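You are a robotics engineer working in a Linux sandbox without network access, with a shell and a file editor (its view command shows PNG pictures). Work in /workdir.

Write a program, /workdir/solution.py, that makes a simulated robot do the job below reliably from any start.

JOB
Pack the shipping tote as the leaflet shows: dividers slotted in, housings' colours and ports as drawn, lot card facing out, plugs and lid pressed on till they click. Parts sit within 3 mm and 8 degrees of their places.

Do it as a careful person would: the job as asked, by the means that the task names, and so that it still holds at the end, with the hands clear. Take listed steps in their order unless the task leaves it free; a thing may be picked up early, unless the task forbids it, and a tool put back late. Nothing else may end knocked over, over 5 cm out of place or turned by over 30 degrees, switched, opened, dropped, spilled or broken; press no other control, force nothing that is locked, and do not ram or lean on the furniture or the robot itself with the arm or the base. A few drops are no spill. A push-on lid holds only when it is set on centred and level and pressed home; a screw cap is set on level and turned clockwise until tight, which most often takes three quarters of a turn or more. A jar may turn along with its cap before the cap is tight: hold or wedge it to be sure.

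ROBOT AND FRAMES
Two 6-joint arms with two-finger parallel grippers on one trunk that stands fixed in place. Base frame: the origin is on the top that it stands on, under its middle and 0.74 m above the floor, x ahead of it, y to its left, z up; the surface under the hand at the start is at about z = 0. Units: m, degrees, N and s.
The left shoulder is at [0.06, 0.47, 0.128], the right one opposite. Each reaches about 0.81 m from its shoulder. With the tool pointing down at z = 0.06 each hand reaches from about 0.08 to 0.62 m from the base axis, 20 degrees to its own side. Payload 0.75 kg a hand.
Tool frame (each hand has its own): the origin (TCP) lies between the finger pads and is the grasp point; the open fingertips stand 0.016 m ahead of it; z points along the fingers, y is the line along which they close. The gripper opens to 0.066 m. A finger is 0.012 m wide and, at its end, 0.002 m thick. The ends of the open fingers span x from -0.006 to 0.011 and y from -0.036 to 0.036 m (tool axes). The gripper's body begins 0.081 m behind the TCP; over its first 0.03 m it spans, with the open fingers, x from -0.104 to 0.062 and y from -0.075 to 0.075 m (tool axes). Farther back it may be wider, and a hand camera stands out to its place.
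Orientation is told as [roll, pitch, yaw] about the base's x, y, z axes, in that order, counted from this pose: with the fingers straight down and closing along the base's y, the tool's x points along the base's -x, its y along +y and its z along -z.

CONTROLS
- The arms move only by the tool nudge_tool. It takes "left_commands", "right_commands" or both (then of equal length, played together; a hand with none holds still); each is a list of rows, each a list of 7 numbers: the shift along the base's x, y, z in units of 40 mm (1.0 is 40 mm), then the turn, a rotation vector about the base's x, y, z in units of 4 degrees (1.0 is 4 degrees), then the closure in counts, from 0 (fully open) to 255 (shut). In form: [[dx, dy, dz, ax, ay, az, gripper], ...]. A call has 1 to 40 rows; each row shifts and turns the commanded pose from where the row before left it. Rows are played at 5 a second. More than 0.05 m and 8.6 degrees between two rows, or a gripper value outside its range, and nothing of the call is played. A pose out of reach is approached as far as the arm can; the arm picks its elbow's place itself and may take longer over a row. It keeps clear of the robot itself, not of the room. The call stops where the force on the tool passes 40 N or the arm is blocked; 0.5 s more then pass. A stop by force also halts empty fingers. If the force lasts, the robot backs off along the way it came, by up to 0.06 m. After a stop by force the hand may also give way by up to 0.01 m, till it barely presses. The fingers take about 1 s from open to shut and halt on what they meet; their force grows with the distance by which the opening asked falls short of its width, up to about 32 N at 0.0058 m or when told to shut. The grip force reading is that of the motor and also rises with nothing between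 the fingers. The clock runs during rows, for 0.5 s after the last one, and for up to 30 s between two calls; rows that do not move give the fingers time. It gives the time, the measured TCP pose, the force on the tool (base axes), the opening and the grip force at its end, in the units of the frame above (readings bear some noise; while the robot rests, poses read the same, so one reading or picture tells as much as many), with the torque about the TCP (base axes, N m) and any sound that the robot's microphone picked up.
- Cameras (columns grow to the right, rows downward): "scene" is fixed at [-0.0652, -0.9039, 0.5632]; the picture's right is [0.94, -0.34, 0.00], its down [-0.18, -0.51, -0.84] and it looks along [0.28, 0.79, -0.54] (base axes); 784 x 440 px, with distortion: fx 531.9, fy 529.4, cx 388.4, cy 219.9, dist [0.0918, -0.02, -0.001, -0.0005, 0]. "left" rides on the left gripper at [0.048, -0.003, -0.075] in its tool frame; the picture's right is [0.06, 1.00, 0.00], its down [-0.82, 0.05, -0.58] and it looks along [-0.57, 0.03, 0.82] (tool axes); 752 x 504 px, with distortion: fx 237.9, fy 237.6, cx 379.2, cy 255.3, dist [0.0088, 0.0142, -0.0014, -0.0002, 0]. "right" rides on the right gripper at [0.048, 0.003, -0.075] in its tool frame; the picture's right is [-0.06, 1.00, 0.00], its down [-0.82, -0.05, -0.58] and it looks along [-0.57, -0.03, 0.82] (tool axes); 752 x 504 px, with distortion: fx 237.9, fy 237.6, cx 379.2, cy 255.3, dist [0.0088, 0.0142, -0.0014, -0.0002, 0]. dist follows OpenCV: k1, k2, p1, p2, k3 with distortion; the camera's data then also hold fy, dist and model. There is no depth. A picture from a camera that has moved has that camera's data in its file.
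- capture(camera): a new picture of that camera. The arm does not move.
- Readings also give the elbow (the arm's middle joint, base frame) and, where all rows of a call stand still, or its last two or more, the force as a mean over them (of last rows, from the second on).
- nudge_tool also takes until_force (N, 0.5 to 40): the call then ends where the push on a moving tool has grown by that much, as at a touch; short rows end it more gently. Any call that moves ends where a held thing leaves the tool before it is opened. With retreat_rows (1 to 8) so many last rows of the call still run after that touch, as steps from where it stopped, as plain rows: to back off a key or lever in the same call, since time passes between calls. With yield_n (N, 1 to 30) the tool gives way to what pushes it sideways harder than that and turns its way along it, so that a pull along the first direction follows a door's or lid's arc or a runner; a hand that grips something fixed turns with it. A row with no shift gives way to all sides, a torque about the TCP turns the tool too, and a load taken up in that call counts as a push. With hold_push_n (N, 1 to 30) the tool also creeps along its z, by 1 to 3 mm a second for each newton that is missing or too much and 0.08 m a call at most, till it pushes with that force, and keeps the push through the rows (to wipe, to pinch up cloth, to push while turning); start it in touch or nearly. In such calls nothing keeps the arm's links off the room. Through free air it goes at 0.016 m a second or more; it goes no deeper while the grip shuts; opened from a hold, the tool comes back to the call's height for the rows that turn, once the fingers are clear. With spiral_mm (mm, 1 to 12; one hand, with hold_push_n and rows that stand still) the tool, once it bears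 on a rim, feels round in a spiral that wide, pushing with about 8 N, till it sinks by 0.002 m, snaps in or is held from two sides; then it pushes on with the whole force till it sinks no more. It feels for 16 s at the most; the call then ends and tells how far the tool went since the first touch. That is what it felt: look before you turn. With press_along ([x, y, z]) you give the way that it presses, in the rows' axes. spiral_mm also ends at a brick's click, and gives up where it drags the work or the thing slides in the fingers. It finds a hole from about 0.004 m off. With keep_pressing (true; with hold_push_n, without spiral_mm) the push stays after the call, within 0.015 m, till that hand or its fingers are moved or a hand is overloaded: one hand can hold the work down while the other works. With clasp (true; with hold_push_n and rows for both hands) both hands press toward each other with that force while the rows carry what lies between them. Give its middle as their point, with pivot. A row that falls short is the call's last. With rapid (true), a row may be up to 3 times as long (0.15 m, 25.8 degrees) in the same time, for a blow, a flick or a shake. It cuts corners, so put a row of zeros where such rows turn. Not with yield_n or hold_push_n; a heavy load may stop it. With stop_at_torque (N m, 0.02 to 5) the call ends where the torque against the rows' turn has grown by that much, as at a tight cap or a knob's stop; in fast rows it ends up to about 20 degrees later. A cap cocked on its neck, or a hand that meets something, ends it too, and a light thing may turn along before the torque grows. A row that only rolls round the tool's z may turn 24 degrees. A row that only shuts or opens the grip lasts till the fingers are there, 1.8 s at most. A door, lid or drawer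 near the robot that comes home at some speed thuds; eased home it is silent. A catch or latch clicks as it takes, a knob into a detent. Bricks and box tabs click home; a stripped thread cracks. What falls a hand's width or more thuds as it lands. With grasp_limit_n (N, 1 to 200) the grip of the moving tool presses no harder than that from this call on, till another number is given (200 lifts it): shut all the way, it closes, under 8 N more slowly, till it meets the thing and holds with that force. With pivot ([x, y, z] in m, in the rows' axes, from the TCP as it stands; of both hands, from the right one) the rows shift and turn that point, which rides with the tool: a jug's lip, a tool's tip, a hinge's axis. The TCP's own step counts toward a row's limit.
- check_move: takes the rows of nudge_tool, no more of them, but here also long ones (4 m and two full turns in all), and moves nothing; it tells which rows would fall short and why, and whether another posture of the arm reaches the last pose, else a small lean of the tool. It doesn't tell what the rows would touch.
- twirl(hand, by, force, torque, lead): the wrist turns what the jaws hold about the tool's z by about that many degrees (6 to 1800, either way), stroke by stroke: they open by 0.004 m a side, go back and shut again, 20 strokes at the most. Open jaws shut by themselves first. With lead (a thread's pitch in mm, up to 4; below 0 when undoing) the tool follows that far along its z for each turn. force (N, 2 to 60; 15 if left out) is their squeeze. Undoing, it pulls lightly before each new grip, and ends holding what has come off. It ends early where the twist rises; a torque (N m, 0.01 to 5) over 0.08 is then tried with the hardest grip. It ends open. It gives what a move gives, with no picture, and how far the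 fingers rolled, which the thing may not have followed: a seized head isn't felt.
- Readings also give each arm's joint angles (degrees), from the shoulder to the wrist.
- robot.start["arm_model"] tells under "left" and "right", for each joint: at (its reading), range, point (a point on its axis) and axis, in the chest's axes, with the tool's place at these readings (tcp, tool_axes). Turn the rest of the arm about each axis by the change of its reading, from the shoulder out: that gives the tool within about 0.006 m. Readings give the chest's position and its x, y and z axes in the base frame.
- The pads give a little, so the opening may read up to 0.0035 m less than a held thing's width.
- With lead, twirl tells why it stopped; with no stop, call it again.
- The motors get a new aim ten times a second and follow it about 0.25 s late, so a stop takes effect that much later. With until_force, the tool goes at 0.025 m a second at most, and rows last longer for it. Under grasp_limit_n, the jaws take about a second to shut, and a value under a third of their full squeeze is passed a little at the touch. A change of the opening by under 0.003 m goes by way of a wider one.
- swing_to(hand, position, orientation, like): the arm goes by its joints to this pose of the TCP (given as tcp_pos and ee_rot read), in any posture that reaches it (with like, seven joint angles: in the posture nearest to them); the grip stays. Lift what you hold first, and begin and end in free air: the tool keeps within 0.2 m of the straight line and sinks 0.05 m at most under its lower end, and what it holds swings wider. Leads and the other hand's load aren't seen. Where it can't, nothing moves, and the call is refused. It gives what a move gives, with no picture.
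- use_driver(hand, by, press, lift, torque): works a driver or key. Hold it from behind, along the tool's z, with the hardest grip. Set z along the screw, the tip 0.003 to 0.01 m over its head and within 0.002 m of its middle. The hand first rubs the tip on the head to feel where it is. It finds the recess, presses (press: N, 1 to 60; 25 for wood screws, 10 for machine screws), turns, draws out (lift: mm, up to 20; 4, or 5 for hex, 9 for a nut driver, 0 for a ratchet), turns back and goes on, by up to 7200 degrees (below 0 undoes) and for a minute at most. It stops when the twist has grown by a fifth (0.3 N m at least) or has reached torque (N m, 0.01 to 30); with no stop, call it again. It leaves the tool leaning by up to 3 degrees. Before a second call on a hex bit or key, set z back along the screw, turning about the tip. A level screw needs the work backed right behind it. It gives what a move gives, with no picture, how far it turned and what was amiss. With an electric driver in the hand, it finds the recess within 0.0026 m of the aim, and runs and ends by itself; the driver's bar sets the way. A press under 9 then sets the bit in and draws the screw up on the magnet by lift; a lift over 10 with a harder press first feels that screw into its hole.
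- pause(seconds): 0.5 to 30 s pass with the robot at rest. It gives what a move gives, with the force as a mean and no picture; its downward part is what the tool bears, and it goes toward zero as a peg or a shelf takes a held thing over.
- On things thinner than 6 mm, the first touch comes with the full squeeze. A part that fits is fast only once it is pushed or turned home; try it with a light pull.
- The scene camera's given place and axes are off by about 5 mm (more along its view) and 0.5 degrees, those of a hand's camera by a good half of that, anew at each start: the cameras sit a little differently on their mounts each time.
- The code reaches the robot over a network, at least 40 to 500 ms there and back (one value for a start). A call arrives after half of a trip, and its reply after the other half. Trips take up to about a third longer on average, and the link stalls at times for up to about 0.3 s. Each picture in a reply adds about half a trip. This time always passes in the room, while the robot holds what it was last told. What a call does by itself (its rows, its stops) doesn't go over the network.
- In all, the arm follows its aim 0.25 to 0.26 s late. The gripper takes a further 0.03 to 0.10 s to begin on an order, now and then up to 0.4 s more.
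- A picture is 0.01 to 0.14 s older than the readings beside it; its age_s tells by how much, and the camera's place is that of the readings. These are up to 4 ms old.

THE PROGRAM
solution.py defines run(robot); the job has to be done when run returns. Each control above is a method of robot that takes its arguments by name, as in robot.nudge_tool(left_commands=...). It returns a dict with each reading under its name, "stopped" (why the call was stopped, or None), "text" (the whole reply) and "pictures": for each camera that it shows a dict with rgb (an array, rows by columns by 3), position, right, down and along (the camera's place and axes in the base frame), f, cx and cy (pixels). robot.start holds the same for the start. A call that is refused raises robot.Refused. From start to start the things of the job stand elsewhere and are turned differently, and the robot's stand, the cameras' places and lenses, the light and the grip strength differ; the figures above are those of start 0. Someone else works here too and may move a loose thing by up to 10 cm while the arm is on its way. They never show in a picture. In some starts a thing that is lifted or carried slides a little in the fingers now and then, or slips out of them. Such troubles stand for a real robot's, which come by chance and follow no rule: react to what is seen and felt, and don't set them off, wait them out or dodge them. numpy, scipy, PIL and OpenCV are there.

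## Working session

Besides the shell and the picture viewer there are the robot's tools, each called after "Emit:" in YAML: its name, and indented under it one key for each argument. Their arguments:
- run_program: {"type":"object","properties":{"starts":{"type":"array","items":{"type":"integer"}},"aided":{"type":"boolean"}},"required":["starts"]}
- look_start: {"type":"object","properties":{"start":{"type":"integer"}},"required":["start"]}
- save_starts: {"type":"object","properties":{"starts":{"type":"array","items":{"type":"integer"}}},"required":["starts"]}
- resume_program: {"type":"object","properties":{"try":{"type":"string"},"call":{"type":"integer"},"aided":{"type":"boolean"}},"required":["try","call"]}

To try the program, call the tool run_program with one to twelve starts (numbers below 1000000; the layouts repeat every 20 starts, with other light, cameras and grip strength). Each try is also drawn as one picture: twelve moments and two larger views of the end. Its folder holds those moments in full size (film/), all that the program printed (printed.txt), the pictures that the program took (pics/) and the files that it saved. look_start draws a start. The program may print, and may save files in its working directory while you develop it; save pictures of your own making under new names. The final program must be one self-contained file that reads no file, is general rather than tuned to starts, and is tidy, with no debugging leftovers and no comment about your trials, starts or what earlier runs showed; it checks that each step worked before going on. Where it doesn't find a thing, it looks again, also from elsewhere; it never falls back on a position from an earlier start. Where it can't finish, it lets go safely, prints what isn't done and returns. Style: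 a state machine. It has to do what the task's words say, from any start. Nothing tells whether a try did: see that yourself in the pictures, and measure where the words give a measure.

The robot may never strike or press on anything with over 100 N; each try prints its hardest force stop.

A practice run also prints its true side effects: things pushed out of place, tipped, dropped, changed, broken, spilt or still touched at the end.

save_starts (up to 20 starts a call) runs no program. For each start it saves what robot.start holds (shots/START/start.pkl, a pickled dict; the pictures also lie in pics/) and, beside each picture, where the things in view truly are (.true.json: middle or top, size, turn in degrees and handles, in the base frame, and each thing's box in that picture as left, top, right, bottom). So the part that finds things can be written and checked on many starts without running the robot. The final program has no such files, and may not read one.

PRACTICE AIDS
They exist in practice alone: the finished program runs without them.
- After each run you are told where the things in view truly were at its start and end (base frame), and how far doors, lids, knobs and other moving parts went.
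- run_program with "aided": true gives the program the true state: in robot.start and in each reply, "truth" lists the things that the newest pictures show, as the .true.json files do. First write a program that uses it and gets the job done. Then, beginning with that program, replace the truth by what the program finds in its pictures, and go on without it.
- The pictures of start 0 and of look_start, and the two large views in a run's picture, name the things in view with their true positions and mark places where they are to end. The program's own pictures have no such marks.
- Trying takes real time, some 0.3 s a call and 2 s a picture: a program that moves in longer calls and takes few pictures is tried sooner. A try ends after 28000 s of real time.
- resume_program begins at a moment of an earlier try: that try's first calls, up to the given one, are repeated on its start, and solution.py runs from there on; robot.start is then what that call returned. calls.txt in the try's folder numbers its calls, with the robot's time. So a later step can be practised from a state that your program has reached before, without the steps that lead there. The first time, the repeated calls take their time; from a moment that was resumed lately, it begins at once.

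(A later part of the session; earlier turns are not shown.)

Emit:
run_program:
  starts: [31,33,35,36]
  aided: true

```text
start 31: the program ran to its end; ended at 1881 s after 901 calls; force stops 0; side effects: none; picture: runs/032_start31/film.png
truly, at the start (base frame, m): shipping tote middle [0.312, 0.064, 0.025], turned -99.0 degrees; long divider middle [0.312, 0.327, 0.021], turned -70.0 degrees; short divider middle [0.28, 0.315, 0.021], turned -70.0 degrees; short divider middle [0.248, 0.303, 0.021], turned -70.0 degrees; lot card middle [0.216, 0.291, 0.025], turned -70.0 degrees; valve housing middle [0.489, -0.024, 0.011], turned 90.0 degrees; valve housing middle [0.282, -0.267, 0.011], turned 26.0 degrees; valve housing middle [0.483, 0.145, 0.011], turned 63.0 degrees; valve housing middle [0.516, -0.378, 0.011], turned -93.0 degrees; valve housing middle [0.3, -0.123, 0.011], turned -99.0 degrees; valve housing middle [0.409, -0.282, 0.011], turned 107.0 degrees; port plug middle [0.318, -0.451, 0.011], turned 19.0 degrees; port plug middle [0.042, -0.094, 0.011], turned -81.0 degrees; port plug middle [0.198, -0.341, 0.011], turned -43.0 degrees; port plug middle [0.432, -0.085, 0.011], turned -167.0 degrees; port plug middle [0.211, -0.306, 0.011], turned -9.0 degrees
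truly, at the end (base frame, m): shipping tote middle [0.31, 0.068, 0.025], turned -99.0 degrees; long divider middle [0.318, 0.066, 0.025], turned -99.0 degrees; short divider middle [0.313, 0.029, 0.025], turned -10.0 degrees; short divider middle [0.325, 0.103, 0.025], turned -9.0 degrees; lot card middle [0.214, 0.291, 0.025], turned -69.0 degrees; valve housing middle [0.351, 0.061, 0.015], turned -100.0 degrees; valve housing middle [0.339, -0.014, 0.015], turned -100.0 degrees; valve housing middle [0.364, 0.136, 0.015], turned -100.0 degrees; valve housing middle [0.287, 0.072, 0.015], turned -99.0 degrees; valve housing middle [0.275, -0.003, 0.015], turned -99.0 degrees; valve housing middle [0.299, 0.146, 0.015], turned -99.0 degrees; port plug middle [0.341, -0.001, 0.03], turned 135.0 degrees; port plug middle [0.353, 0.074, 0.03], turned -117.0 degrees; port plug middle [0.301, 0.159, 0.03], turned -41.0 degrees; port plug middle [0.331, 0.089, 0.02], turned -4.0 degrees; port plug middle [0.277, 0.01, 0.03], turned 12.0 degrees
Not done: plug

start 33: the program ran to its end; ended at 2644 s after 1101 calls; force stops 0; side effects: none; picture: runs/032_start33/film.png
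truly, at the start (base frame, m): shipping tote middle [0.273, 0.01, 0.025], turned 115.0 degrees; long divider middle [0.361, 0.316, 0.021], turned -74.0 degrees; short divider middle [0.329, 0.307, 0.021], turned -74.0 degrees; short divider middle [0.296, 0.297, 0.021], turned -74.0 degrees; lot card middle [0.263, 0.288, 0.025], turned -74.0 degrees; valve housing middle [0.443, -0.038, 0.011], turned 62.0 degrees; valve housing middle [0.325, -0.574, 0.011], turned -73.0 degrees; valve housing middle [0.298, -0.283, 0.011], turned 107.0 degrees; valve housing middle [0.204, -0.404, 0.011], turned -169.0 degrees; valve housing middle [0.165, -0.178, 0.011], turned -38.0 degrees; valve housing middle [0.525, -0.385, 0.011], turned -179.0 degrees; port plug middle [0.453, -0.416, 0.018], turned 35.0 degrees; port plug middle [0.143, -0.346, 0.011], turned -173.0 degrees; port plug middle [0.455, -0.167, 0.011], turned 75.0 degrees; port plug middle [0.455, -0.52, 0.011], turned -116.0 degrees; port plug middle [0.123, -0.11, 0.011], turned 172.0 degrees
truly, at the end (base frame, m): shipping tote middle [0.313, 0.048, 0.025], turned 134.0 degrees; long divider middle [0.306, 0.042, 0.025], turned -47.0 degrees; short divider middle [0.332, 0.013, 0.025], turned 44.0 degrees; short divider middle [0.28, 0.069, 0.025], turned 43.0 degrees; lot card middle [0.261, 0.287, 0.025], turned -73.0 degrees; valve housing middle [0.229, 0.074, 0.015], turned 134.0 degrees; valve housing middle [0.335, -0.037, 0.015], turned 134.0 degrees; valve housing middle [0.282, 0.018, 0.015], turned 134.0 degrees; valve housing middle [0.278, 0.119, 0.015], turned 134.0 degrees; valve housing middle [0.33, 0.064, 0.015], turned 134.0 degrees; valve housing middle [0.383, 0.008, 0.015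], turned 134.0 degrees; port plug middle [0.339, 0.055, 0.031], turned -88.0 degrees; port plug middle [0.238, 0.065, 0.031], turned 106.0 degrees; port plug middle [0.382, 0.043, 0.02], turned 87.0 degrees; port plug middle [0.291, 0.009, 0.031], turned -31.0 degrees; port plug middle [0.392, -0.001, 0.031], turned -179.0 degrees
CRASH

start 35: the program ran to its end; ended at 2264 s after 1101 calls; force stops 0; side effects: none; picture: runs/032_start35/film.png
truly, at the start (base frame, m): shipping tote middle [0.288, 0.071, 0.025], turned -107.0 degrees; long divider middle [0.353, 0.367, 0.021], turned -88.0 degrees; short divider middle [0.319, 0.365, 0.021], turned -88.0 degrees; short divider middle [0.285, 0.364, 0.021], turned -88.0 degrees; lot card middle [0.251, 0.363, 0.025], turned -88.0 degrees; valve housing middle [0.461, -0.164, 0.011], turned 99.0 degrees; valve housing middle [0.515, -0.466, 0.011], turned 5.0 degrees; valve housing middle [0.458, 0.168, 0.011], turned 122.0 degrees; valve housing middle [0.61, -0.345, 0.011], turned 23.0 degrees; valve housing middle [0.324, -0.164, 0.011], turned -69.0 degrees; valve housing middle [0.21, -0.361, 0.011], turned -159.0 degrees; port plug middle [0.121, -0.277, 0.011], turned 79.0 degrees; port plug middle [0.48, -0.352, 0.011], turned 168.0 degrees; port plug middle [0.202, -0.102, 0.011], turned -3.0 degrees; port plug middle [0.42, -0.264, 0.011], turned -115.0 degrees; port plug middle [0.43, -0.491, 0.011], turned -170.0 degrees
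truly, at the end (base frame, m): shipping tote middle [0.285, 0.071, 0.025], turned -107.0 degrees; long divider middle [0.294, 0.068, 0.025], turned -107.0 degrees; short divider middle [0.282, 0.032, 0.025], turned -17.0 degrees; short divider middle [0.305, 0.105, 0.025], turned -17.0 degrees; valve housing middle [0.303, -0.015, 0.015], turned -107.0 degrees; valve housing middle [0.325, 0.059, 0.015], turned -107.0 degrees; valve housing middle [0.347, 0.131, 0.015], turned -107.0 degrees; valve housing middle [0.285, 0.151, 0.015], turned -107.0 degrees; valve housing middle [0.261, 0.077, 0.015], turned -107.0 degrees; valve housing middle [0.24, 0.006, 0.015], turned -107.0 degrees; port plug middle [0.285, 0.003, 0.016], turned -26.0 degrees; port plug middle [0.329, 0.071, 0.03], turned -150.0 degrees; port plug middle [0.244, 0.018, 0.03], turned 3.0 degrees; port plug middle [0.13, -0.161, 0.007], turned 71.0 degrees; port plug middle [0.307, -0.002, 0.03], turned -86.0 degrees; port plug middle [0.265, 0.09, 0.031], turned 91.0 degrees
CRASH

start 36: the program ran to its end; ended at 953 s after 591 calls; force stops 0; side effects: none; picture: runs/032_start36/film.png
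truly, at the start (base frame, m): shipping tote middle [0.216, 0.084, 0.025], turned 78.0 degrees; long divider middle [0.291, 0.43, 0.021], turned -87.0 degrees; short divider middle [0.257, 0.428, 0.021], turned -87.0 degrees; short divider middle [0.223, 0.426, 0.021], turned -87.0 degrees; lot card middle [0.189, 0.425, 0.025], turned -87.0 degrees; valve housing middle [0.128, -0.127, 0.011], turned -177.0 degrees; valve housing middle [0.354, -0.053, 0.011], turned -104.0 degrees; valve housing middle [0.458, 0.057, 0.011], turned 126.0 degrees; valve housing middle [0.433, -0.241, 0.011], turned -32.0 degrees; valve housing middle [0.186, -0.244, 0.011], turned -159.0 degrees; valve housing middle [0.224, -0.133, 0.011], turned 71.0 degrees; port plug middle [0.474, -0.097, 0.011], turned 46.0 degrees; port plug middle [0.279, -0.371, 0.011], turned 35.0 degrees; port plug middle [0.488, -0.319, 0.011], turned -29.0 degrees; port plug middle [0.62, -0.221, 0.011], turned -26.0 degrees; port plug middle [0.171, -0.172, 0.011], turned 119.0 degrees
truly, at the end (base frame, m): shipping tote middle [0.216, 0.083, 0.025], turned 79.0 degrees; long divider middle [0.208, 0.084, 0.025], turned -101.0 degrees; short divider middle [0.2, 0.047, 0.025], turned -11.0 degrees; short divider middle [0.215, 0.122, 0.025], turned -11.0 degrees; lot card middle [0.19, 0.425, 0.025], turned -88.0 degrees; valve housing middle [0.161, 0.017, 0.015], turned 79.0 degrees; valve housing middle [0.176, 0.09, 0.015], turned 79.0 degrees; valve housing middle [0.239, 0.078, 0.015], turned 79.0 degrees; valve housing middle [0.254, 0.152, 0.015], turned 78.0 degrees; valve housing middle [0.225, 0.003, 0.015], turned 79.0 degrees; port plug middle [0.173, 0.077, 0.031], turned 85.0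 degrees; port plug middle [0.158, 0.004, 0.031], turned 89.0 degrees; port plug middle [0.188, 0.152, 0.031], turned 16.0 degrees; port plug middle [0.252, 0.139, 0.031], turned 8.0 degrees; port plug middle [0.237, 0.065, 0.03], turned 130.0 degrees; port plug middle [0.222, -0.01, 0.031], turned -173.0 degrees
The tote is packed.
```

```bash
cd /workdir; for r in 31 33 35; do ./ev 032_start$r | sed 's/^.*oran[LR] //; s/<[0-9]* noplan>/NP/g' | cut -c1-900; done; ./judge 032_start33| sed 's/ long.*|//'
```

```text
== 032_start31
plugR | 391 plugR c0.3 l0: <400 drop 0.7> SLIP401 EX412+ plugR plugR | 463 plugR c2.0 l15: <476 drop 1.0> SLIP477 EX487+ EX495+ EX503+ EX511+ EX519+ EX527+ EX535+ EX543+ EX551+ plugL EX583+ EX591+ EX599+ EX607+ EX615+ EX623+ EX631+ EX639+ EX647+ EX655+ | 655 plugR c0.3 l5 RELAY F: | 671 plugR c8.9 l55 RELAY F: | 687 plugL c0.0 l0: m!690 | 690 plugL c10.3 l55 RELAY F: plugL EX733+ <733 drag [ -9.5 -11.6]> m!735 EX743+ EX751+ EX759+ EX767+ EX775+ EX783+ EX791+ | 791 plugR c14.0 l22 RELAY F: EX812+ EX820+ EX828+ EX836+ EX844+ EX852+ EX860+ EX868+ EX876+ EX884+ EX892+ EX900+ [901 Not done: plug]
== 032_start33
plugR | 375 plugR c0.0 l0: <384 drop 0.8> SLIP385 EX396+ plugR plugR | 440 plugR c0.0 l0: <449 drop 0.7> SLIP450 EX461+ | 461 plugR c7.8 l7 RELAY F: EX481+ | 481 plugL c9.7 l23 RELAY F: [488 review: the left arm was stopped: it fell short] | 490 plugR c8.3 l8 RELAY F: EX505+ | 505 plugR c11.6 l36 RELAY F: EX527+ | 527 plugR c11.6 l38 RELAY F: EX549+ | 549 plugR c10.3 l13 RELAY F: EX565+ | 565 plugR c11.9 l31 RELAY F: m!568 EX579+ | 579 plugR c0.8 l15: <589 drop 0.7> SLIP590 EX607+ | 607 plugR c6.8 l40 F: S ok | 633 plugR c12.4 l34 RELAY F: EX653+ EX661+ EX669+ | 669 plugL c10.1 l11 RELAY F: EX682+ | 682 plugL c9.7 l5 RELAY F: m!686 EX694+ |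 694 plugR c10.8 l29 RELAY F: EX709+ | 709 plugR c13.7 l32 RELAY F: EX728+ <728 drag [27.8 14.3]> m!730 EX738+ | 738 plugR c17.5 l52 RELAY F: EX759+ | 759 plugR c15.0 l46 RELAY F: EX780+ | 780 plugR c8.9 l35 RELAY F: | 798 plugL c7.9 l40 F: S ok | 831 
== 032_start35
plugR | 375 plugR c0.0 l0: <384 drop 1.0> SLIP385 EX400+ <400 drag [-2.1 14.9]> m!402 EX416+ | 416 plugL c11.4 l15 RELAY F: EX435+ <435 drag [ -8.9 -12.1]> EX463+ | 463 plugR c10.4 l14 RELAY F: EX482+ | 482 plugR c10.1 l13 RELAY F: EX501+ | 501 plugR c9.8 l9 RELAY F: EX520+ <520 drag [-11.6 -9.5]> [533 review: the left arm was stopped: it fell short] [534 recover: the left arm was stopped: it fell short] plugR EX572+ <572 drag [ -8.8 -12.2]> m!576 EX590+ | 590 plugR c11.5 l9 RELAY F: EX609+ | 609 plugR c10.4 l14 RELAY F: EX628+ EX642+ <642 drag [ -8.5 -12.4]> m!645 EX658+ EX672+ EX686+ EX700+ EX714+ plugR | 740 plugL c16.9 l41 RELAY F: m!743 EX756+ EX770+ <770 drag [-14.4 4.3]> m!773 EX786+ EX800+ | 800 plugR c11.1 l6 RELAY F: [800 pick: there is no way for the right hand] | 803 plugR c9.5 l11 RELAY F: EX823+ <823 drag [-13.2 -7.2]> m!826 EX839+ EX855+ | 855 plugL c13.8 l44 RELAY F: EX87
start33 tote moves
```

```bash
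cd /workdir; rm -f v/m.png; python3 dev/k10.py 032_start31:487,791 032_start33:461,505 032_start35:463,501; for a in "33 461 474" "33 490 499" "35 463 476" "35 482 495"; do set -- $a; ./lg 032_start$1 $2 $3 | grep "measure\|grip"; ./calls 032_start$1 $(($2+2)) $3 zzz | tr '\n' ';' ; echo; done
```

```text
032_start31:487,791 487 miss 0.28 in tote [-26.7   8.3  20.4] axis [-0.1 -0.2  1. ] ('true tilt 180 off', [-3.0, -4.0, -0.0])
032_start31:487,791 791 miss 0.27 in tote [-28.3   7.5  19. ] axis [-0.4 -0.2 -0.9] ('true tilt 180 off', [-1.0, -5.0, 1.0])
032_start33:461,505 461 miss 0.22 in tote [-52.4 -55.9  24.2] axis [-0. -0. -1.] ('true tilt 0 off', [-2.0, -0.0, -4.0])
032_start33:461,505 505 miss 0.17 in tote [-50.8 -59.2  22.8] axis [ 0.4 -0.6 -0.7] ('true tilt 0 off', [-4.0, -2.0, -3.0])
032_start35:463,501 463 miss 0.22 in tote [64.1  9.  17.1] axis [-1.   0.1  0.1] ('true tilt 93 off', [-2.0, -1.0, -1.0])
032_start35:463,501 501 miss 0.21 in tote [64.2  8.6 18.2] axis [-1.   0.1  0. ] ('true tilt 93 off', [-1.0, -1.0, -2.0])
463 measure right 0.63 27 [-2.4 -0.5 0.1 0.1 2.2 -0. ] 
465 measure right 0.75 30 [ 0.2 -0.2 -0.6 -2.1 2.2 -0.2] 
469 grip 0.0
464 r 4 325,-19,70 w13.8 g0 F-0 None ;466 r 3 323,-18,72 w13.8 g0 F-2 None ;467 r 6 325,-15,55 w13.1 g0 F12 None ;468 r 1 326,-14,55 w13.8 g0 F0 None ;469 r 2 326,-12,56 w0.0 g26 F0 None ;470 r 2 326,-12,56 w14.1 g0 F-0 None ;471 r 6 328,-6,114 w14.1 g0 F-1 None ;472 r 29 303,-430,212 w65.9 g0 F1 None ;473 l 15 221,5,264 w65.9 g0 F-3 None ;
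493 measure right 0.58 18 [-0.1 0. 0.9 2.2 -2.3 -0. ] 
495 measure right 0.65 17 [-1.6 -0.4 1.3 2.7 3.4 0.9] 
492 r 29 327,-14,89 w65.9 g0 F0 None ;494 r 4 331,-14,70 w14.4 g0 F1 None ;496 r 29 300,-429,207 w65.9 g0 F1 None ;497 l 15 222,12,262 w65.9 g0 F-3 None ;499 l 15 296,427,207 w65.9 g0 F1 None ;
465 measure right 0.82 28 [-0.4 -0.1 -0.2 8.6 -0.8 -0.1] 
467 measure right 0.56 33 [-0.3 -0.1 0.1 0.6 -0.9 -0.2] 
466 r 4 290,-3,51 w27.0 g0 F1 None ;468 r 6 291,-1,102 w27.0 g0 F-3 None ;469 r 15 300,-431,211 w66.0 g0 F1 None ;470 l 13 304,69,269 w66.0 g0 F-2 None ;472 l 13 293,436,207 w66.0 g0 F1 None ;473 r 15 302,5,158 w66.0 g0 F-2 None ;475 r 10 265,-19,121 w66.0 g0 F0 None ;
484 measure right 0.76 26 [-0.4 0.2 -0.1 7.8 -4. -0. ] 
486 measure right 0.60 28 [-1.1 -0.2 0.2 -0. -1.2 -0. ] 
485 r 4 290,-3,50 w27.0 g0 F-0 None ;487 r 6 291,-2,101 w27.0 g0 F-2 None ;488 r 15 302,-431,212 w66.0 g0 F1 None ;489 l 13 305,69,270 w66.0 g0 F-2 None ;491 l 13 293,435,207 w66.0 g0 F1 None ;492 r 15 300,5,157 w66.0 g0 F-2 None ;494 r 10 267,-18,122 w66.0 g0 F-0 None ;
```

View /workdir/v/m.png

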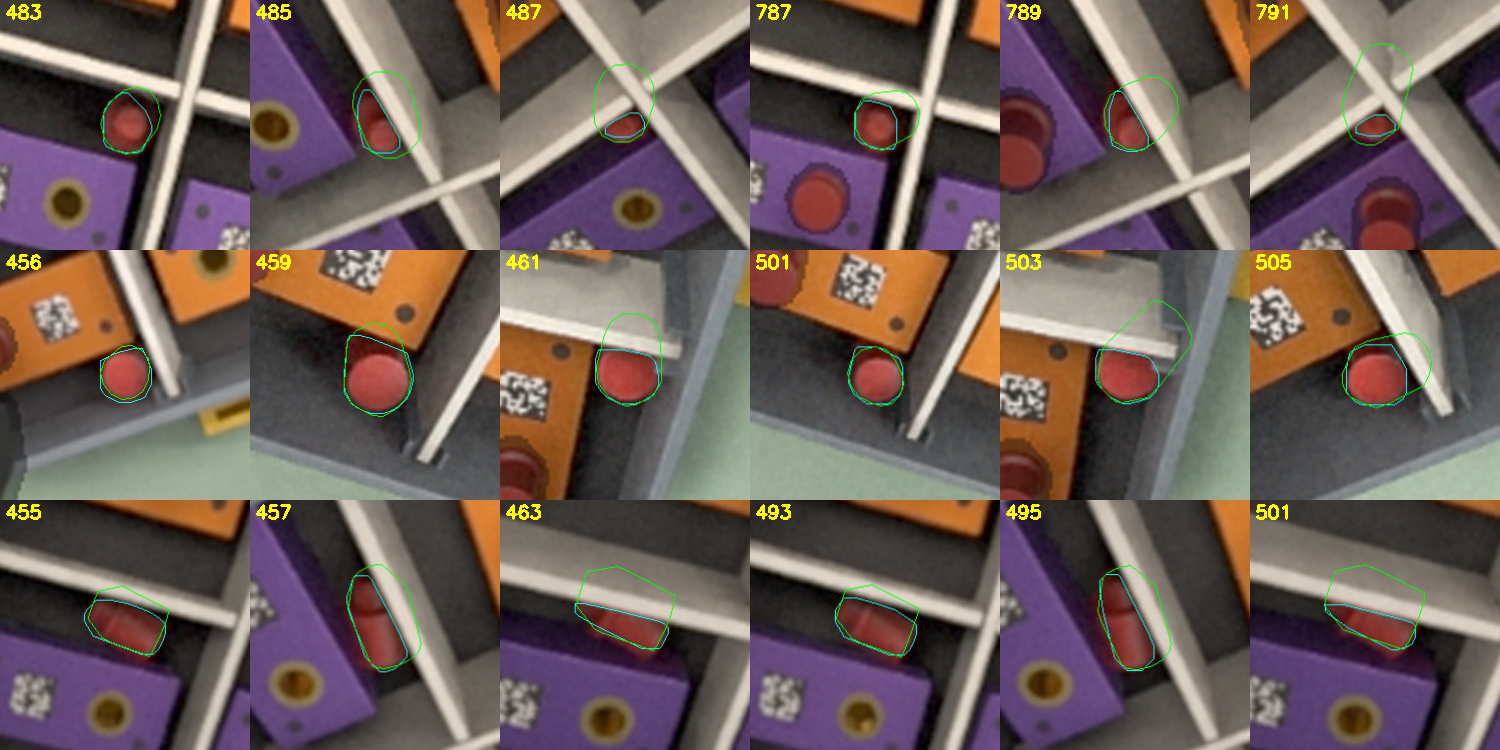

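```bash
cd /workdir; python3 - <<'E'
from ed import *
sub('60','''    def misses(poses):
        points = skin''','''    levels = np.array([0] + [apply(inverse(into), solid.corners)[:, 2].max() for into, solid in near])

    def misses(poses):
        """It is to match the patches, keep out of other things, and rather lie level on one."""
        points = skin''','''        return np.hstack([outline.misses(points) for outline in outlines]
                         + [np.maximum(-room, 0) / MM])
''','''        afloat = abs(points[..., 2].min(1)[:, None] - levels).min(1, keepdims=True)
        askew = poses[:, 2, :3] * np.roll(poses[:, 2, :3], 1, axis=1)
        return np.hstack([outline.misses(points) for outline in outlines]
                         + [np.maximum(-room, 0) / MM, afloat / MM, 10 * askew])
''')
sub('88','''        settled = part.corners''','''        inside = inverse(self.scene.tote) @ part.pose
        if self.scene.in_tote(part) and self.scene.track_tote(arm, view):
            part.pose = self.scene.tote @ inside
            # A plug in a gap shows too little of itself, so the tote tells where it is.
            if part.shape is PLUG and self.scene.in_tote(part, 0) and part.middle[2] < 0.026:
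                return view.share((part.corners + part.middle) / 2, RED) > 0.1
        settled = part.corners''','''        arm.asked_opening = width if leg.slides else self.opening(goal, width, part)
''','''        least = (1.8 if self.scene.in_tote(part, 0) else 3) * MM
        arm.asked_opening = width if leg.slides else self.opening(goal, width, least, part)
''','def opening(self, pose, width, part=None, least=3 * MM):','def opening(self, pose, width, least, part=None):','arm.opening, least=least)','arm.opening, least)')
sub('70','''    def in_tote(self, thing):
        return Thing(TOTE, self.tote).distance(thing.middle) < 0.02
''','''    def in_tote(self, thing, margin=0.02):
        return Thing(TOTE, self.tote).distance(thing.middle) < margin
''')
E
cat > res <<'E'
#!/usr/bin/env python3
# res RUN n [extra python] : builds a dev solution that goes on from the last snapshot at or before call n
import sys,os,zlib,base64;sys.path.insert(0,'/workdir/dev')
from rp import snaps
n,b=[s for s in snaps(sys.argv[1]) if s[0]<=int(sys.argv[2])][-1]
open('/workdir/dev/_r.py','w').write("import zlib as _z,base64 as _64\nG['snap']=_z.decompress(_64.b64decode(%r))\nWHICH=()\n%s\n"%(base64.b64encode(zlib.compress(b)),'\n'.join(sys.argv[3:])))
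os.system('python3 /workdir/build.py dev/wrap.py dev/x4.py dev/drop.py dev/_r.py');print('call',n)
E
chmod +x res; python3 build.py -; sed -i "s/m=loadrun(run,'NEW' in os.environ);/m=loadrun(run);patch(m,*os.environ.get('NEW','').split());/" dev/k10.py; cat >> dev/rp.py <<'E'
def patch(m,*names):
    "take these functions (or Class.method) from the present source"
    import core as C,inspect,textwrap
    for nm in names:
        cls,_,nm=nm.rpartition('.');d={}
        exec(textwrap.dedent(inspect.getsource(getattr(getattr(C,cls) if cls else C,nm))),m.__dict__,d);setattr(getattr(m,cls) if cls else m,nm,d[nm])
E
NEW=posed python3 dev/k10.py 032_start31:412,487,495,791 032_start33:396,461,481,505,607 032_start35:400,463,501
```

```text
032_start31:412,487,495,791 412 miss 0.28 in tote [193.8  26.4   7.1] axis [-0.9  0.4 -0.1] ('true tilt 93 off', [-5.0, -5.0, -0.0])
032_start31:412,487,495,791 487 miss 0.29 in tote [-26.6   8.7  17.4] axis [ 0.   0.1 -1. ] ('true tilt 180 off', [-4.0, -3.0, 3.0])
032_start31:412,487,495,791 495 miss 0.31 in tote [-28.4  10.   19.5] axis [-0.4  0.4 -0.8] ('true tilt 180 off', [-5.0, -5.0, 1.0])
032_start31:412,487,495,791 791 miss 0.28 in tote [-26.1   8.1  17.7] axis [ 0.1 -0.  -1. ] ('true tilt 180 off', [-2.0, -3.0, 2.0])
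032_start33:396,461,481,505,607 396 miss 0.31 in tote [-116.4  106.2    7.9] axis [0.2 1.  0. ] ('true tilt 93 off', [2.0, -0.0, -1.0])
032_start33:396,461,481,505,607 461 miss 0.32 in tote [-52.3 -56.8  23.9] axis [-0.1  0.2  1. ] ('true tilt 0 off', [-3.0, -1.0, -4.0])
032_start33:396,461,481,505,607 481 miss 0.23 in tote [-52.4 -55.5  24.3] axis [-0.  0. -1.] ('true tilt 0 off', [-2.0, 1.0, -4.0])
032_start33:396,461,481,505,607 505 miss 0.21 in tote [-54.2 -61.1  28.1] axis [-0.2 -1.  -0. ] ('true tilt 0 off', [-7.0, -0.0, -8.0])
032_start33:396,461,481,505,607 607 miss 0.15 in tote [-23.  195.6   9.2] axis [ 0. -0. -1.] ('true tilt 180 off', [-0.0, -1.0, 2.0])
032_start35:400,463,501 400 miss 0.35 in tote [64.4  7.2 14.6] axis [-1.  -0.1 -0. ] ('true tilt 93 off', [-2.0, -2.0, 1.0])
032_start35:400,463,501 463 miss 0.22 in tote [64.   9.  16.9] axis [-1.   0.1  0. ] ('true tilt 93 off', [-2.0, -1.0, -1.0])
032_start35:400,463,501 501 miss 0.21 in tote [63.9  8.6 17.7] axis [-1.   0.1  0. ] ('true tilt 93 off', [-1.0, -1.0, -2.0])/tmp/sol_032_start31.py:1329: RuntimeWarning: invalid value encountered in sqrt
  return miss / (1 + miss / 3) ** 0.5
/tmp/sol_032_start31.py:1329: RuntimeWarning: invalid value encountered in sqrt
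  return miss / (1 + miss / 3) ** 0.5
/tmp/sol_032_start31.py:1329: RuntimeWarning: invalid value encountered in sqrt
  return miss / (1 + miss / 3) ** 0.5
/tmp/sol_032_start31.py:1329: RuntimeWarning: invalid value encountered in sqrt
  return miss / (1 + miss / 3) ** 0.5
/tmp/sol_032_start33.py:1329: RuntimeWarning: invalid value encountered in sqrt
  return miss / (1 + miss / 3) ** 0.5
/tmp/sol_032_start33.py:1329: RuntimeWarning: invalid value encountered in sqrt
  return miss / (1 + miss / 3) ** 0.5
/tmp/sol_032_start33.py:1329: RuntimeWarning: invalid value encountered in sqrt
  return miss / (1 + miss / 3) ** 0.5
/tmp/sol_032_start33.py:1329: RuntimeWarning: invalid value encountered in sqrt
  return miss / (1 + miss / 3) ** 0.5
/tmp/sol_032_start33.py:1329: RuntimeWarning: invalid value encountered in sqrt
  return miss / (1 + miss / 3) ** 0.5
/tmp/sol_032_start35.py:1329: RuntimeWarning: invalid value encountered in sqrt
  return miss / (1 + miss / 3) ** 0.5
/tmp/sol_032_start35.py:1329: RuntimeWarning: invalid value encountered in sqrt
  return miss / (1 + miss / 3) ** 0.5
/tmp/sol_032_start35.py:1329: RuntimeWarning: invalid value encountered in sqrt
  return miss / (1 + miss / 3) ** 0.5
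```

```bash
cd /workdir; python3 - <<'E'
from ed import *
sub('60','miss / (1 + miss / 3) ** 0.5','miss / (1 + abs(miss) / 3) ** 0.5','''        self.extent = (pixels @ self.ways).max(0)
''','''        bleed = 1.4 if colour == RED else 0.5
        self.extent = (pixels @ self.ways).max(0) - bleed
''','.max(1) - 0.5, 0)','.max(1), 0)')
E
python3 build.py -; NEW="posed descended Silhouette.__init__ Silhouette.misses" python3 dev/k10.py 032_start31:412,487,495,503,791 032_start33:396,461,481,505,527,607 032_start35:400,463,501 | cut -d' ' -f2-
```

```text
412 miss 0.28 in tote [193.8  26.4   7.1] axis [-0.9  0.4 -0.1] ('true tilt 93 off', [-5.0, -5.0, -0.0])
487 miss 0.24 in tote [-30.8   7.2  19.3] axis [-0.9 -0.1 -0.3] ('true tilt 180 off', [-3.0, -8.0, 1.0])
495 miss 0.26 in tote [-26.    8.   17.6] axis [ 0.1 -0.1 -1. ] ('true tilt 180 off', [-3.0, -3.0, 2.0])
503 miss 0.20 in tote [-26.    8.   17.2] axis [ 0.1 -0.  -1. ] ('true tilt 180 off', [-3.0, -3.0, 3.0])
791 miss 0.25 in tote [-28.8   7.4  18.7] axis [-0.5 -0.1 -0.8] ('true tilt 180 off', [-1.0, -6.0, 1.0])
396 miss 0.31 in tote [-116.4  106.2    7.8] axis [0.2 1.  0. ] ('true tilt 93 off', [2.0, -0.0, -1.0])
461 miss 0.22 in tote [-51.7 -55.   22.2] axis [ 0.2  0.2 -1. ] ('true tilt 0 off', [-1.0, -0.0, -2.0])
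481 miss 0.17 in tote [-52.4 -56.5  22.4] axis [-0.1  0.1  1. ] ('true tilt 0 off', [-3.0, 1.0, -2.0])
505 miss 0.19 in tote [-51.2 -61.5  26.2] axis [ 0.3 -0.9 -0.2] ('true tilt 0 off', [-6.0, -3.0, -6.0])
527 miss 0.19 in tote [-54.2 -62.   27. ] axis [-0.2 -1.  -0. ] ('true tilt 0 off', [-8.0, -1.0, -7.0])
607 miss 0.15 in tote [-23.  195.5   9.2] axis [ 0. -0. -1.] ('true tilt 180 off', [-0.0, -1.0, 2.0])
400 miss 0.29 in tote [64.8  6.7 18.2] axis [-1.  -0.   0.1] ('true tilt 93 off', [-1.0, -2.0, -2.0])
463 miss 0.17 in tote [63.8  9.  15.8] axis [-1.   0.1 -0. ] ('true tilt 93 off', [-2.0, -1.0, 0.0])
501 miss 0.15 in tote [63.6  8.5 17.3] axis [-1.   0.1  0.1] ('true tilt 93 off', [-1.0, -1.0, -1.0])
```

```bash
cd /workdir; python3 - <<'E'
from ed import *
cut('60','    skin = np.vstack([solid.corners if','    levers = ','''    skins = [solid.corners if isinstance(solid, Drum) else solid.skeleton(0.02)
             for solid in shape.solids]
    cores = [solid for solid in shape.solids for _ in range(8)]
    skin = np.vstack(skins + [solid.middle for solid in cores]) - shape.body.middle
    needed = np.r_[[-0.7 * MM] * sum(map(len, skins)), [solid.half.min() for solid in cores]]
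    levels = [0] + [apply(inverse(into), solid.corners)[:, 2].max() for into, solid in near]

    def misses(poses):
        """It is to match the patches, keep out of other things, and rather lie level on one."""
        points = skin @ poses[:, :3, :3].transpose(0, 2, 1) + poses[:, None, :3, 3]
        room = np.min([points[..., 2]] + [solid.distance(apply(into, points))
                                          for into, solid in near], axis=0)
        afloat = abs(points[..., 2].min(1)[:, None] - levels).min(1, keepdims=True)
        askew = poses[:, 2, :3] * np.roll(poses[:, 2, :3], 1, axis=1)
        return np.hstack([outline.misses(points) for outline in outlines]
                         + [np.maximum(needed - room, 0) / MM, afloat / MM, 10 * askew])

''')
E
python3 build.py -; export NEW="posed descended Silhouette.__init__ Silhouette.misses"; python3 dev/k10.py 032_start31:487,495,503,791 032_start33:461,481,505,527 032_start35:400,463 030_start46:241 030_start48:70,184,253 031_start32:259 | cut -d' ' -f2-
```

```text
487 miss 0.24 in tote [-25.9   8.   17.1] axis [ 0.1 -0.1 -1. ] ('true tilt 180 off', [-3.0, -3.0, 3.0])
495 miss 0.22 in tote [-27.6   8.2  17.6] axis [-0.2 -0.  -1. ] ('true tilt 180 off', [-3.0, -4.0, 2.0])
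503 miss 0.20 in tote [-26.1   8.   17.6] axis [ 0. -0. -1.] ('true tilt 180 off', [-3.0, -3.0, 2.0])
791 miss 0.25 in tote [-28.7   7.9  19. ] axis [-0.6 -0.1 -0.8] ('true tilt 180 off', [-2.0, -6.0, 1.0])
461 miss 0.20 in tote [-52.1 -56.3  25. ] axis [-0.  -0.2 -1. ] ('true tilt 0 off', [-2.0, -0.0, -5.0])
481 miss 0.15 in tote [-52.3 -56.4  22.4] axis [-0.   0.1  1. ] ('true tilt 0 off', [-2.0, 1.0, -2.0])
505 miss 0.19 in tote [-52.7 -55.1  22. ] axis [-0.   0.1 -1. ] ('true tilt 0 off', [-1.0, 1.0, -2.0])
527 miss 0.25 in tote [-51.2 -58.3  19.4] axis [ 0.4 -0.1 -0.9] ('true tilt 0 off', [-3.0, -2.0, 1.0])
400 miss 0.27 in tote [64.7  7.3 15.8] axis [-1. -0. -0.] ('true tilt 93 off', [-2.0, -2.0, 0.0])
463 miss 0.16 in tote [64.1  9.9 15.7] axis [-0.9  0.3 -0. ] ('true tilt 93 off', [-2.0, -1.0, 0.0])
241 miss 0.14 in tote [   5.1 -129.4    1.8] axis [-0.2  1.   0. ] ('true tilt 90 off', [-1.0, 1.0, 0.0])
70 miss 0.25 in tote [141.9 -26.   60.5] axis [ 0.3 -0.   1. ] ('true tilt 15 off', [-1.0, 4.0, -1.0])
184 miss 0.22 in tote [33.7 33.8 48.7] axis [-0.9  0.5  0.1] ('true tilt 86 off', [0.0, 4.0, -2.0])
at 196 capture capture
259 miss 0.83 in tote [85.1 32.5 49.2] axis [-0.6 -0.   0.8] ('true tilt 26 off', [-1.0, -1.0, -0.0])
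```

```bash
cd /workdir; python3 - <<'E'
from ed import *
sub('60','afloat / MM, 10 * askew','3 * afloat / MM, 20 * askew')
sub('88','''        if not max(grip.width - 0.004, grip.width / 4) < arm.opening < grip.width + 0.002:
''','''        nips = part.shape.nips
        widths = [nip.width for nip in nips] if any(grip is nip for nip in nips) else [grip.width]
        if not max(min(widths) - 0.004, min(widths) / 4) < arm.opening < max(widths) + 0.002:
''','''        """Stands the held part on the table."""''','''        """Stands the held part on the table, and gives it as it stands there."""''','''        self.release(arm)
        self.scene.remember(part)
'''.rstrip('\n')+'\n' if False else '''        part = arm.held.within(arm.tool)
        self.release(arm)
        self.scene.remember(part)''','''        part = arm.held.within(arm.tool)
        self.release(arm)
        self.scene.remember(part)
        return part''')
sub('90','''        self.handler.set_down(self.leg)
        return State.CHOOSE
''','''        fished = self.scene.in_tote(self.part, 0)
        self.part = self.handler.set_down(self.leg)
        return State.REVIEW if fished else State.CHOOSE
''')
E
python3 build.py -; export NEW="posed descended Silhouette.__init__ Silhouette.misses"; python3 dev/k10.py 032_start31:487,791 032_start33:461,505,527 032_start35:400,463 030_start48:70,184 | cut -d' ' -f2-; ./res 032_start33 461 "G['cap']=260" "_c=Packer.choose
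def _c2(p):
    if not G.get('re'):
        G['re']=1;p.part=[t for t in p.scene.loose if p.scene.in_tote(t,0)][0];return State.REVIEW
    return _c(p) if any(p.scene.in_tote(t,0) for t in p.scene.loose) and p.attempts<9 else State.DONE
Packer.choose=_c2"; cp dev/_r.py /tmp/r33.py; tail -7 dev/_r.py > dev/r_gap.txt
```

```text
487 miss 0.22 in tote [-26.5   7.9  17.7] axis [ 0.1 -0.  -1. ] ('true tilt 180 off', [-3.0, -3.0, 2.0])
791 miss 0.23 in tote [-25.8   7.8  17.9] axis [ 0.1 -0.  -1. ] ('true tilt 180 off', [-1.0, -3.0, 2.0])
461 miss 0.23 in tote [-52.1 -56.7  22.8] axis [-0.1  0.1  1. ] ('true tilt 0 off', [-3.0, -1.0, -3.0])
505 miss 0.25 in tote [-52.2 -56.5  22.7] axis [0.1 0.1 1. ] ('true tilt 0 off', [-2.0, 0.0, -3.0])
527 miss 0.23 in tote [-51.9 -57.2  19.2] axis [ 0.2  0.  -1. ] ('true tilt 0 off', [-2.0, -1.0, 1.0])
400 miss 0.28 in tote [67.9  7.5 16.3] axis [ 1.   0.1 -0.1] ('true tilt 93 off', [-1.0, 1.0, -0.0])
463 miss 0.16 in tote [63.7  8.9 16.3] axis [-1.   0.1 -0. ] ('true tilt 93 off', [-2.0, -1.0, -0.0])
70 miss 0.30 in tote [141.9 -26.   60.2] axis [ 0.3 -0.   1. ] ('true tilt 15 off', [-1.0, 4.0, -1.0])
at 78 nudge_tool capture
call 461
```

Emit:
resume_program:
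  try: "032_start33"
  call: 461
  aided: true

```text
start 33: the program ran to its end; ended at 923 s after 18 calls; force stops 0; side effects: none; picture: runs/033_start33/film.png
truly, at the start (base frame, m): shipping tote middle [0.273, 0.01, 0.025], turned 115.0 degrees; long divider middle [0.361, 0.316, 0.021], turned -74.0 degrees; short divider middle [0.329, 0.307, 0.021], turned -74.0 degrees; short divider middle [0.296, 0.297, 0.021], turned -74.0 degrees; lot card middle [0.263, 0.288, 0.025], turned -74.0 degrees; valve housing middle [0.443, -0.038, 0.011], turned 62.0 degrees; valve housing middle [0.325, -0.574, 0.011], turned -73.0 degrees; valve housing middle [0.298, -0.283, 0.011], turned 107.0 degrees; valve housing middle [0.204, -0.404, 0.011], turned -169.0 degrees; valve housing middle [0.165, -0.178, 0.011], turned -38.0 degrees; valve housing middle [0.525, -0.385, 0.011], turned -179.0 degrees; port plug middle [0.453, -0.416, 0.018], turned 35.0 degrees; port plug middle [0.143, -0.346, 0.011], turned -173.0 degrees; port plug middle [0.455, -0.167, 0.011], turned 75.0 degrees; port plug middle [0.455, -0.52, 0.011], turned -116.0 degrees; port plug middle [0.123, -0.11, 0.011], turned 172.0 degrees
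truly, at the end (base frame, m): shipping tote middle [0.276, 0.015, 0.025], turned 116.0 degrees; long divider middle [0.269, 0.011, 0.025], turned -63.0 degrees; short divider middle [0.285, -0.023, 0.025], turned 26.0 degrees; short divider middle [0.251, 0.045, 0.025], turned 26.0 degrees; lot card middle [0.261, 0.287, 0.025], turned -73.0 degrees; valve housing middle [0.205, 0.064, 0.015], turned 116.0 degrees; valve housing middle [0.272, -0.072, 0.015], turned 116.0 degrees; valve housing middle [0.238, -0.005, 0.015], turned 116.0 degrees; valve housing middle [0.263, 0.093, 0.015], turned 117.0 degrees; valve housing middle [0.297, 0.025, 0.015], turned 116.0 degrees; valve housing middle [0.331, -0.043, 0.015], turned 116.0 degrees; port plug middle [0.216, -0.143, 0.007], turned 101.0 degrees; port plug middle [0.143, -0.346, 0.011], turned -173.0 degrees; port plug middle [0.34, -0.011, 0.02], turned 68.0 degrees; port plug middle [0.244, -0.016, 0.031], turned -48.0 degrees; port plug middle [0.337, -0.054, 0.03], turned 164.0 degrees
CRASH
```

```bash
cd /workdir; cut -c1-170 runs/033_start33/log.txt | grep -v tote; tail -3 runs/033_start33/printed.txt | cut -c1-200
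```

```text
 10    remember plug(336,-19,22 y-92) 
 10 EXAMINE [335.8 -18.9  24.2] plug(336,-19,22 y-92)
 10 CHOOSE t=891 plug(336,-19,22 y-92) [63. 33.] right cost 13.2 lean 28 RELAY 
 12    measure right 0.99 335 [ 0.1  0.1  0.1  0.   0.  -0. ] 
 14    measure right 0.98 235 [ 0.1  0.2 -0.   0.   0.   0. ] 
 17    grip 0.0
 18 Traceback (most recent call last):
  File "solution.py", line 2668, in pick
    if self.handler.pick(self.part, self.leg):
       ~~~~~~~~~~~~~~~~~^^^^^^^^^^^^^^^^^^^^^
  File "solution.py", line 2813, in g
    if after: after(s,r,*a,**k)
              ~~~~~^^^^^^^^^^^^
  File "solution.py", line 2898, in _arm_drop
    R=G.setdefault('rng',_rnd.Random(int(G['r'].start['pictures']['left']['rgb'].sum())))
                                         ~~~~~~~~~~~~~~~~~~~~~~~~^^^^^^^^
KeyError: 'left'

 18 PRINT CRASH KeyError('left')
 18 cpu 13
CRASH
```

```bash
cd /workdir; sed -i "s/int(G\['r'\].start\['pictures'\]\['left'\]\['rgb'\].sum())/G.get('seed') or int(G['r'].start['pictures']['left']['rgb'].sum())/" dev/drop.py; cat >> dev/r_gap.txt <<'E'
G['seed']=1
def _tk(s,arm,part,grip):
    i=inverse(s.scene.tote);log('TAKE tip',apply(i@arm.tool,FINGERTIP)*1e3,'goal',apply(i@part.pose@G['p'].leg.grasp,FINGERTIP)*1e3,'y',(i@arm.tool)[:3,1],'z',(i@arm.tool)[:3,2],'w',grip.width,'F',arm.force,'part',apply(i,part.middle)*1e3,part.pose[2,2].round(1))
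    G['r'].capture(camera=arm.name)
hook(Handler,'take',None,_tk)
E
./res 032_start33 461 "$(cat dev/r_gap.txt)"
```

```text
call 461
```

Emit:
resume_program:
  try: "032_start33"
  call: 461

```text
start 33: the program ran to its end; ended at 1174 s after 100 calls; force stops 0; side effects: none; picture: runs/034_start33/film.png
truly, at the start (base frame, m): shipping tote middle [0.273, 0.01, 0.025], turned 115.0 degrees; long divider middle [0.361, 0.316, 0.021], turned -74.0 degrees; short divider middle [0.329, 0.307, 0.021], turned -74.0 degrees; short divider middle [0.296, 0.297, 0.021], turned -74.0 degrees; lot card middle [0.263, 0.288, 0.025], turned -74.0 degrees; valve housing middle [0.443, -0.038, 0.011], turned 62.0 degrees; valve housing middle [0.325, -0.574, 0.011], turned -73.0 degrees; valve housing middle [0.298, -0.283, 0.011], turned 107.0 degrees; valve housing middle [0.204, -0.404, 0.011], turned -169.0 degrees; valve housing middle [0.165, -0.178, 0.011], turned -38.0 degrees; valve housing middle [0.525, -0.385, 0.011], turned -179.0 degrees; port plug middle [0.453, -0.416, 0.018], turned 35.0 degrees; port plug middle [0.143, -0.346, 0.011], turned -173.0 degrees; port plug middle [0.455, -0.167, 0.011], turned 75.0 degrees; port plug middle [0.455, -0.52, 0.011], turned -116.0 degrees; port plug middle [0.123, -0.11, 0.011], turned 172.0 degrees
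truly, at the end (base frame, m): shipping tote middle [0.281, 0.014, 0.025], turned 117.0 degrees; long divider middle [0.273, 0.01, 0.025], turned -63.0 degrees; short divider middle [0.29, -0.023, 0.025], turned 27.0 degrees; short divider middle [0.255, 0.044, 0.025], turned 27.0 degrees; lot card middle [0.261, 0.287, 0.025], turned -73.0 degrees; valve housing middle [0.209, 0.062, 0.015], turned 117.0 degrees; valve housing middle [0.278, -0.073, 0.015], turned 117.0 degrees; valve housing middle [0.243, -0.006, 0.015], turned 117.0 degrees; valve housing middle [0.267, 0.092, 0.015], turned 117.0 degrees; valve housing middle [0.302, 0.024, 0.015], turned 117.0 degrees; valve housing middle [0.336, -0.043, 0.015], turned 117.0 degrees; port plug middle [0.216, -0.143, 0.007], turned 101.0 degrees; port plug middle [0.346, -0.011, 0.02], turned 68.0 degrees; port plug middle [0.249, -0.017, 0.031], turned -47.0 degrees; port plug middle [0.342, -0.055, 0.031], turned 165.0 degrees; port plug middle [0.284, -0.085, 0.031], turned 41.0 degrees
Not done: plug, plug, plug, lot card, lid
```

```bash
cd /workdir; cat > gap <<'E'
#!/bin/bash
grep -h "CHOOSE\|TAKE\|grip \|NOTE\|PRINT\|Error" runs/$1/log.txt | sed 's/  */ /g' | cut -c1-190
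rm -f v/m.png; python3 - $1 <<'P'
import sys;sys.path.insert(0,'/workdir/dev')
from rp import *
run=sys.argv[1];ns=[int(l.split()[0])+1 for l in open('runs/%s/log.txt'%run) if 'TAKE' in l][:8]
mont([cv2.resize(pic(run,n)[115:285,290:460],None,fx=2,fy=2,interpolation=cv2.INTER_CUBIC) for n in ns],4,'v/m.png',1,list(map(str,ns)))
P
E
chmod +x gap; ./gap 034_start33
```

```text
 20 CHOOSE t=931 plug(335,-18,22 y174) [63. 33.] right cost 14.5 lean 28 RELAY 
 26 TAKE tip [-45.5 -60.1 42.7] goal [-52. -56.3 27.7] y [-0.9 -0.4 0. ] z [ 0.2 -0.6 -0.7] w 0.0135 F [-0.9 -2.7 0.6] part [-52.4 -56.1 22.4] 1.0
 28 grip 0.0
 40 CHOOSE t=995 plug(339,-12,22 y151) [63. 33.] right cost 15.1 lean 33 RELAY 
 48 TAKE tip [-44.1 -67.3 50.9] goal [-52.1 -56.5 27.4] y [-1. -0.3 -0. ] z [ 0.2 -0.6 -0.8] w 0.0135 F [-0.6 -1.9 0.4] part [-52.5 -55.4 22.1] 1.0
 50 grip 0.0
 62 CHOOSE t=1059 plug(346,-4,19 y129 FALLEN) [63. 33.] right cost 10.9 lean 3 RELAY 
 77 CHOOSE t=1108 plug(346,-6,19 y-111 FALLEN) [63. 33.] left cost 8.5 lean 5 RELAY 
 84 TAKE tip [-62.3 -57.8 53.1] goal [-52.4 -57.3 27.9] y [-1. -0. 0.2] z [-0.2 -0.2 -1. ] w 0.008 F [-1.2 2.4 0.1] part [-53.3 -57.8 19.9] -1.0
 86 grip 0.0
 89 PRINT review: the left arm was stopped: it fell short
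100 PRINT Not done: plug, plug, plug, lot card, lid
```

View /workdir/v/m.png

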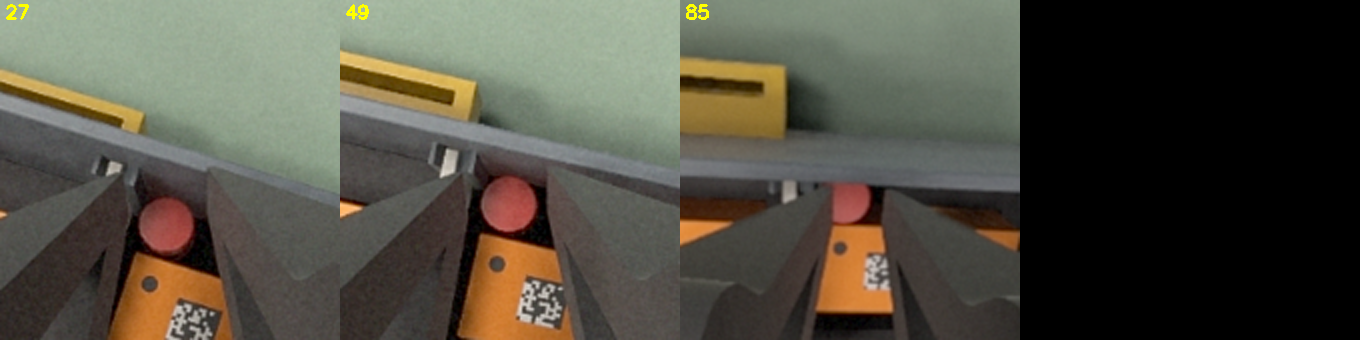

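```bash
cd /workdir; python3 - <<'E'
from ed import *
cut('88','    def reach(','    def pick(','''    def reach(self, part, leg):
        """Takes the fingers down to a part; gives the view from above, or None if they fail.

        Into the tote they go along their own length, which keeps their tips off the walls.
        """
        arm, width, tight = leg.arm, leg.grip.width, self.scene.in_tote(part)

        def goal(back=0.0):
            pose = part.levelled @ leg.grasp
            return pose @ shift(z=-1.3 * back) if tight else raised(pose, back)

        part.pose = leg.source
        self.hover(arm, goal())
        view = self.scene.look(arm)
        if not self.measure(arm, view, part, 3):
            return None
        if length(difference(part.pose, leg.source)[:3]) > 0.012:
            return None
        least = (1.8 if tight else 3) * MM
        arm.asked_opening = width if leg.slides else self.opening(goal(), width, least, part)
        arm.move(goal(0.024))
        if not self.measure(arm, self.scene.look(arm), part, 1):
            return None
        if arm.force[2] > 10 or self.room(goal(), width, part) < -MM:
            arm.mishaps.append(arm.q)
            return None
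        arm.settle(goal(0.02), across=1.2 * MM, height=6 * MM, tries=3)
        for back in (0.009, 0.0) if tight else (0.0,):
            arm.move(goal(back), 0.04)
            arm.settle(goal(back), FINGERTIP, across=(1 if tight else 1.5) * MM, height=MM, tries=3)
        if leg.slides or part.flat:
            arm.touch_down(4 * MM)
            arm.bear(1.5, 2 * MM)
        else:
            arm.touch_down(arm.tool[2, 3] - goal()[2, 3] - 0.5 * MM)
        return view

''')
sub('70','''        if self.leaflet:
            things +=''','''        if self.tote is not None:
            things += [Thing(guide, self.tote) for guide in GUIDES]
        if self.leaflet:
            things +=''')
sub('20','''LEAFLET = obstacle(''','''GUIDES = [obstacle("guide", Block((x - 4, x + 4), (y - 4, y + 4), (9, 41)))
          for x, y in [*product((-38, 38), (-63, 63)), (-111, 0), (111, 0)]]
LEAFLET = obstacle(''')
E
./res 032_start33 461 "$(cat dev/r_gap.txt)"
```

```text
call 461
```

Emit:
resume_program:
  try: "032_start33"
  call: 461

```text
start 33: the program ran to its end; ended at 985 s after 44 calls; force stops 0; side effects: none; picture: runs/035_start33/film.png
truly, at the start (base frame, m): shipping tote middle [0.273, 0.01, 0.025], turned 115.0 degrees; long divider middle [0.361, 0.316, 0.021], turned -74.0 degrees; short divider middle [0.329, 0.307, 0.021], turned -74.0 degrees; short divider middle [0.296, 0.297, 0.021], turned -74.0 degrees; lot card middle [0.263, 0.288, 0.025], turned -74.0 degrees; valve housing middle [0.443, -0.038, 0.011], turned 62.0 degrees; valve housing middle [0.325, -0.574, 0.011], turned -73.0 degrees; valve housing middle [0.298, -0.283, 0.011], turned 107.0 degrees; valve housing middle [0.204, -0.404, 0.011], turned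 -169.0 degrees; valve housing middle [0.165, -0.178, 0.011], turned -38.0 degrees; valve housing middle [0.525, -0.385, 0.011], turned -179.0 degrees; port plug middle [0.453, -0.416, 0.018], turned 35.0 degrees; port plug middle [0.143, -0.346, 0.011], turned -173.0 degrees; port plug middle [0.455, -0.167, 0.011], turned 75.0 degrees; port plug middle [0.455, -0.52, 0.011], turned -116.0 degrees; port plug middle [0.123, -0.11, 0.011], turned 172.0 degrees
truly, at the end (base frame, m): shipping tote middle [0.273, 0.012, 0.025], turned 116.0 degrees; long divider middle [0.266, 0.008, 0.025], turned -64.0 degrees; short divider middle [0.282, -0.027, 0.025], turned 26.0 degrees; short divider middle [0.249, 0.042, 0.025], turned 25.0 degrees; valve housing middle [0.203, 0.062, 0.015], turned 116.0 degrees; valve housing middle [0.269, -0.075, 0.015], turned 115.0 degrees; valve housing middle [0.236, -0.007, 0.015], turned 116.0 degrees; valve housing middle [0.262, 0.09, 0.015], turned 116.0 degrees; valve housing middle [0.295, 0.021, 0.015], turned 115.0 degrees; valve housing middle [0.328, -0.046, 0.015], turned 115.0 degrees; port plug middle [0.216, -0.143, 0.007], turned 101.0 degrees; port plug middle [0.143, -0.346, 0.011], turned -173.0 degrees; port plug middle [0.102, 0.0, 0.011], turned -111.0 degrees; port plug middle [0.241, -0.019, 0.031], turned -49.0 degrees; port plug middle [0.333, -0.058, 0.031], turned 162.0 degrees; port plug middle [0.274, -0.087, 0.031], turned 39.0 degrees
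Not done: plug, plug, plug, lot card, lid
```

```bash
cd /workdir; ./gap 035_start33; ./res 032_start35 400 "$(cat dev/r_gap.txt)"
```

```text
 10 CHOOSE t=891 plug(335,-19,22 y153) [63. 33.] right cost 10.1 lean 21 RELAY 
 23 TAKE tip [-51.4 -57.9 29.7] goal [-52.4 -56.3 27.2] y [-0.9 -0.3 0. ] z [ 0.2 -0.5 -0.9] w 0.0135 F [-2.2 -2.4 0.6] part [-52.5 -56. 22. ] 1.0
 25 grip 12.5
 44 PRINT Not done: plug, plug, plug, lot card, lid
call 400
```

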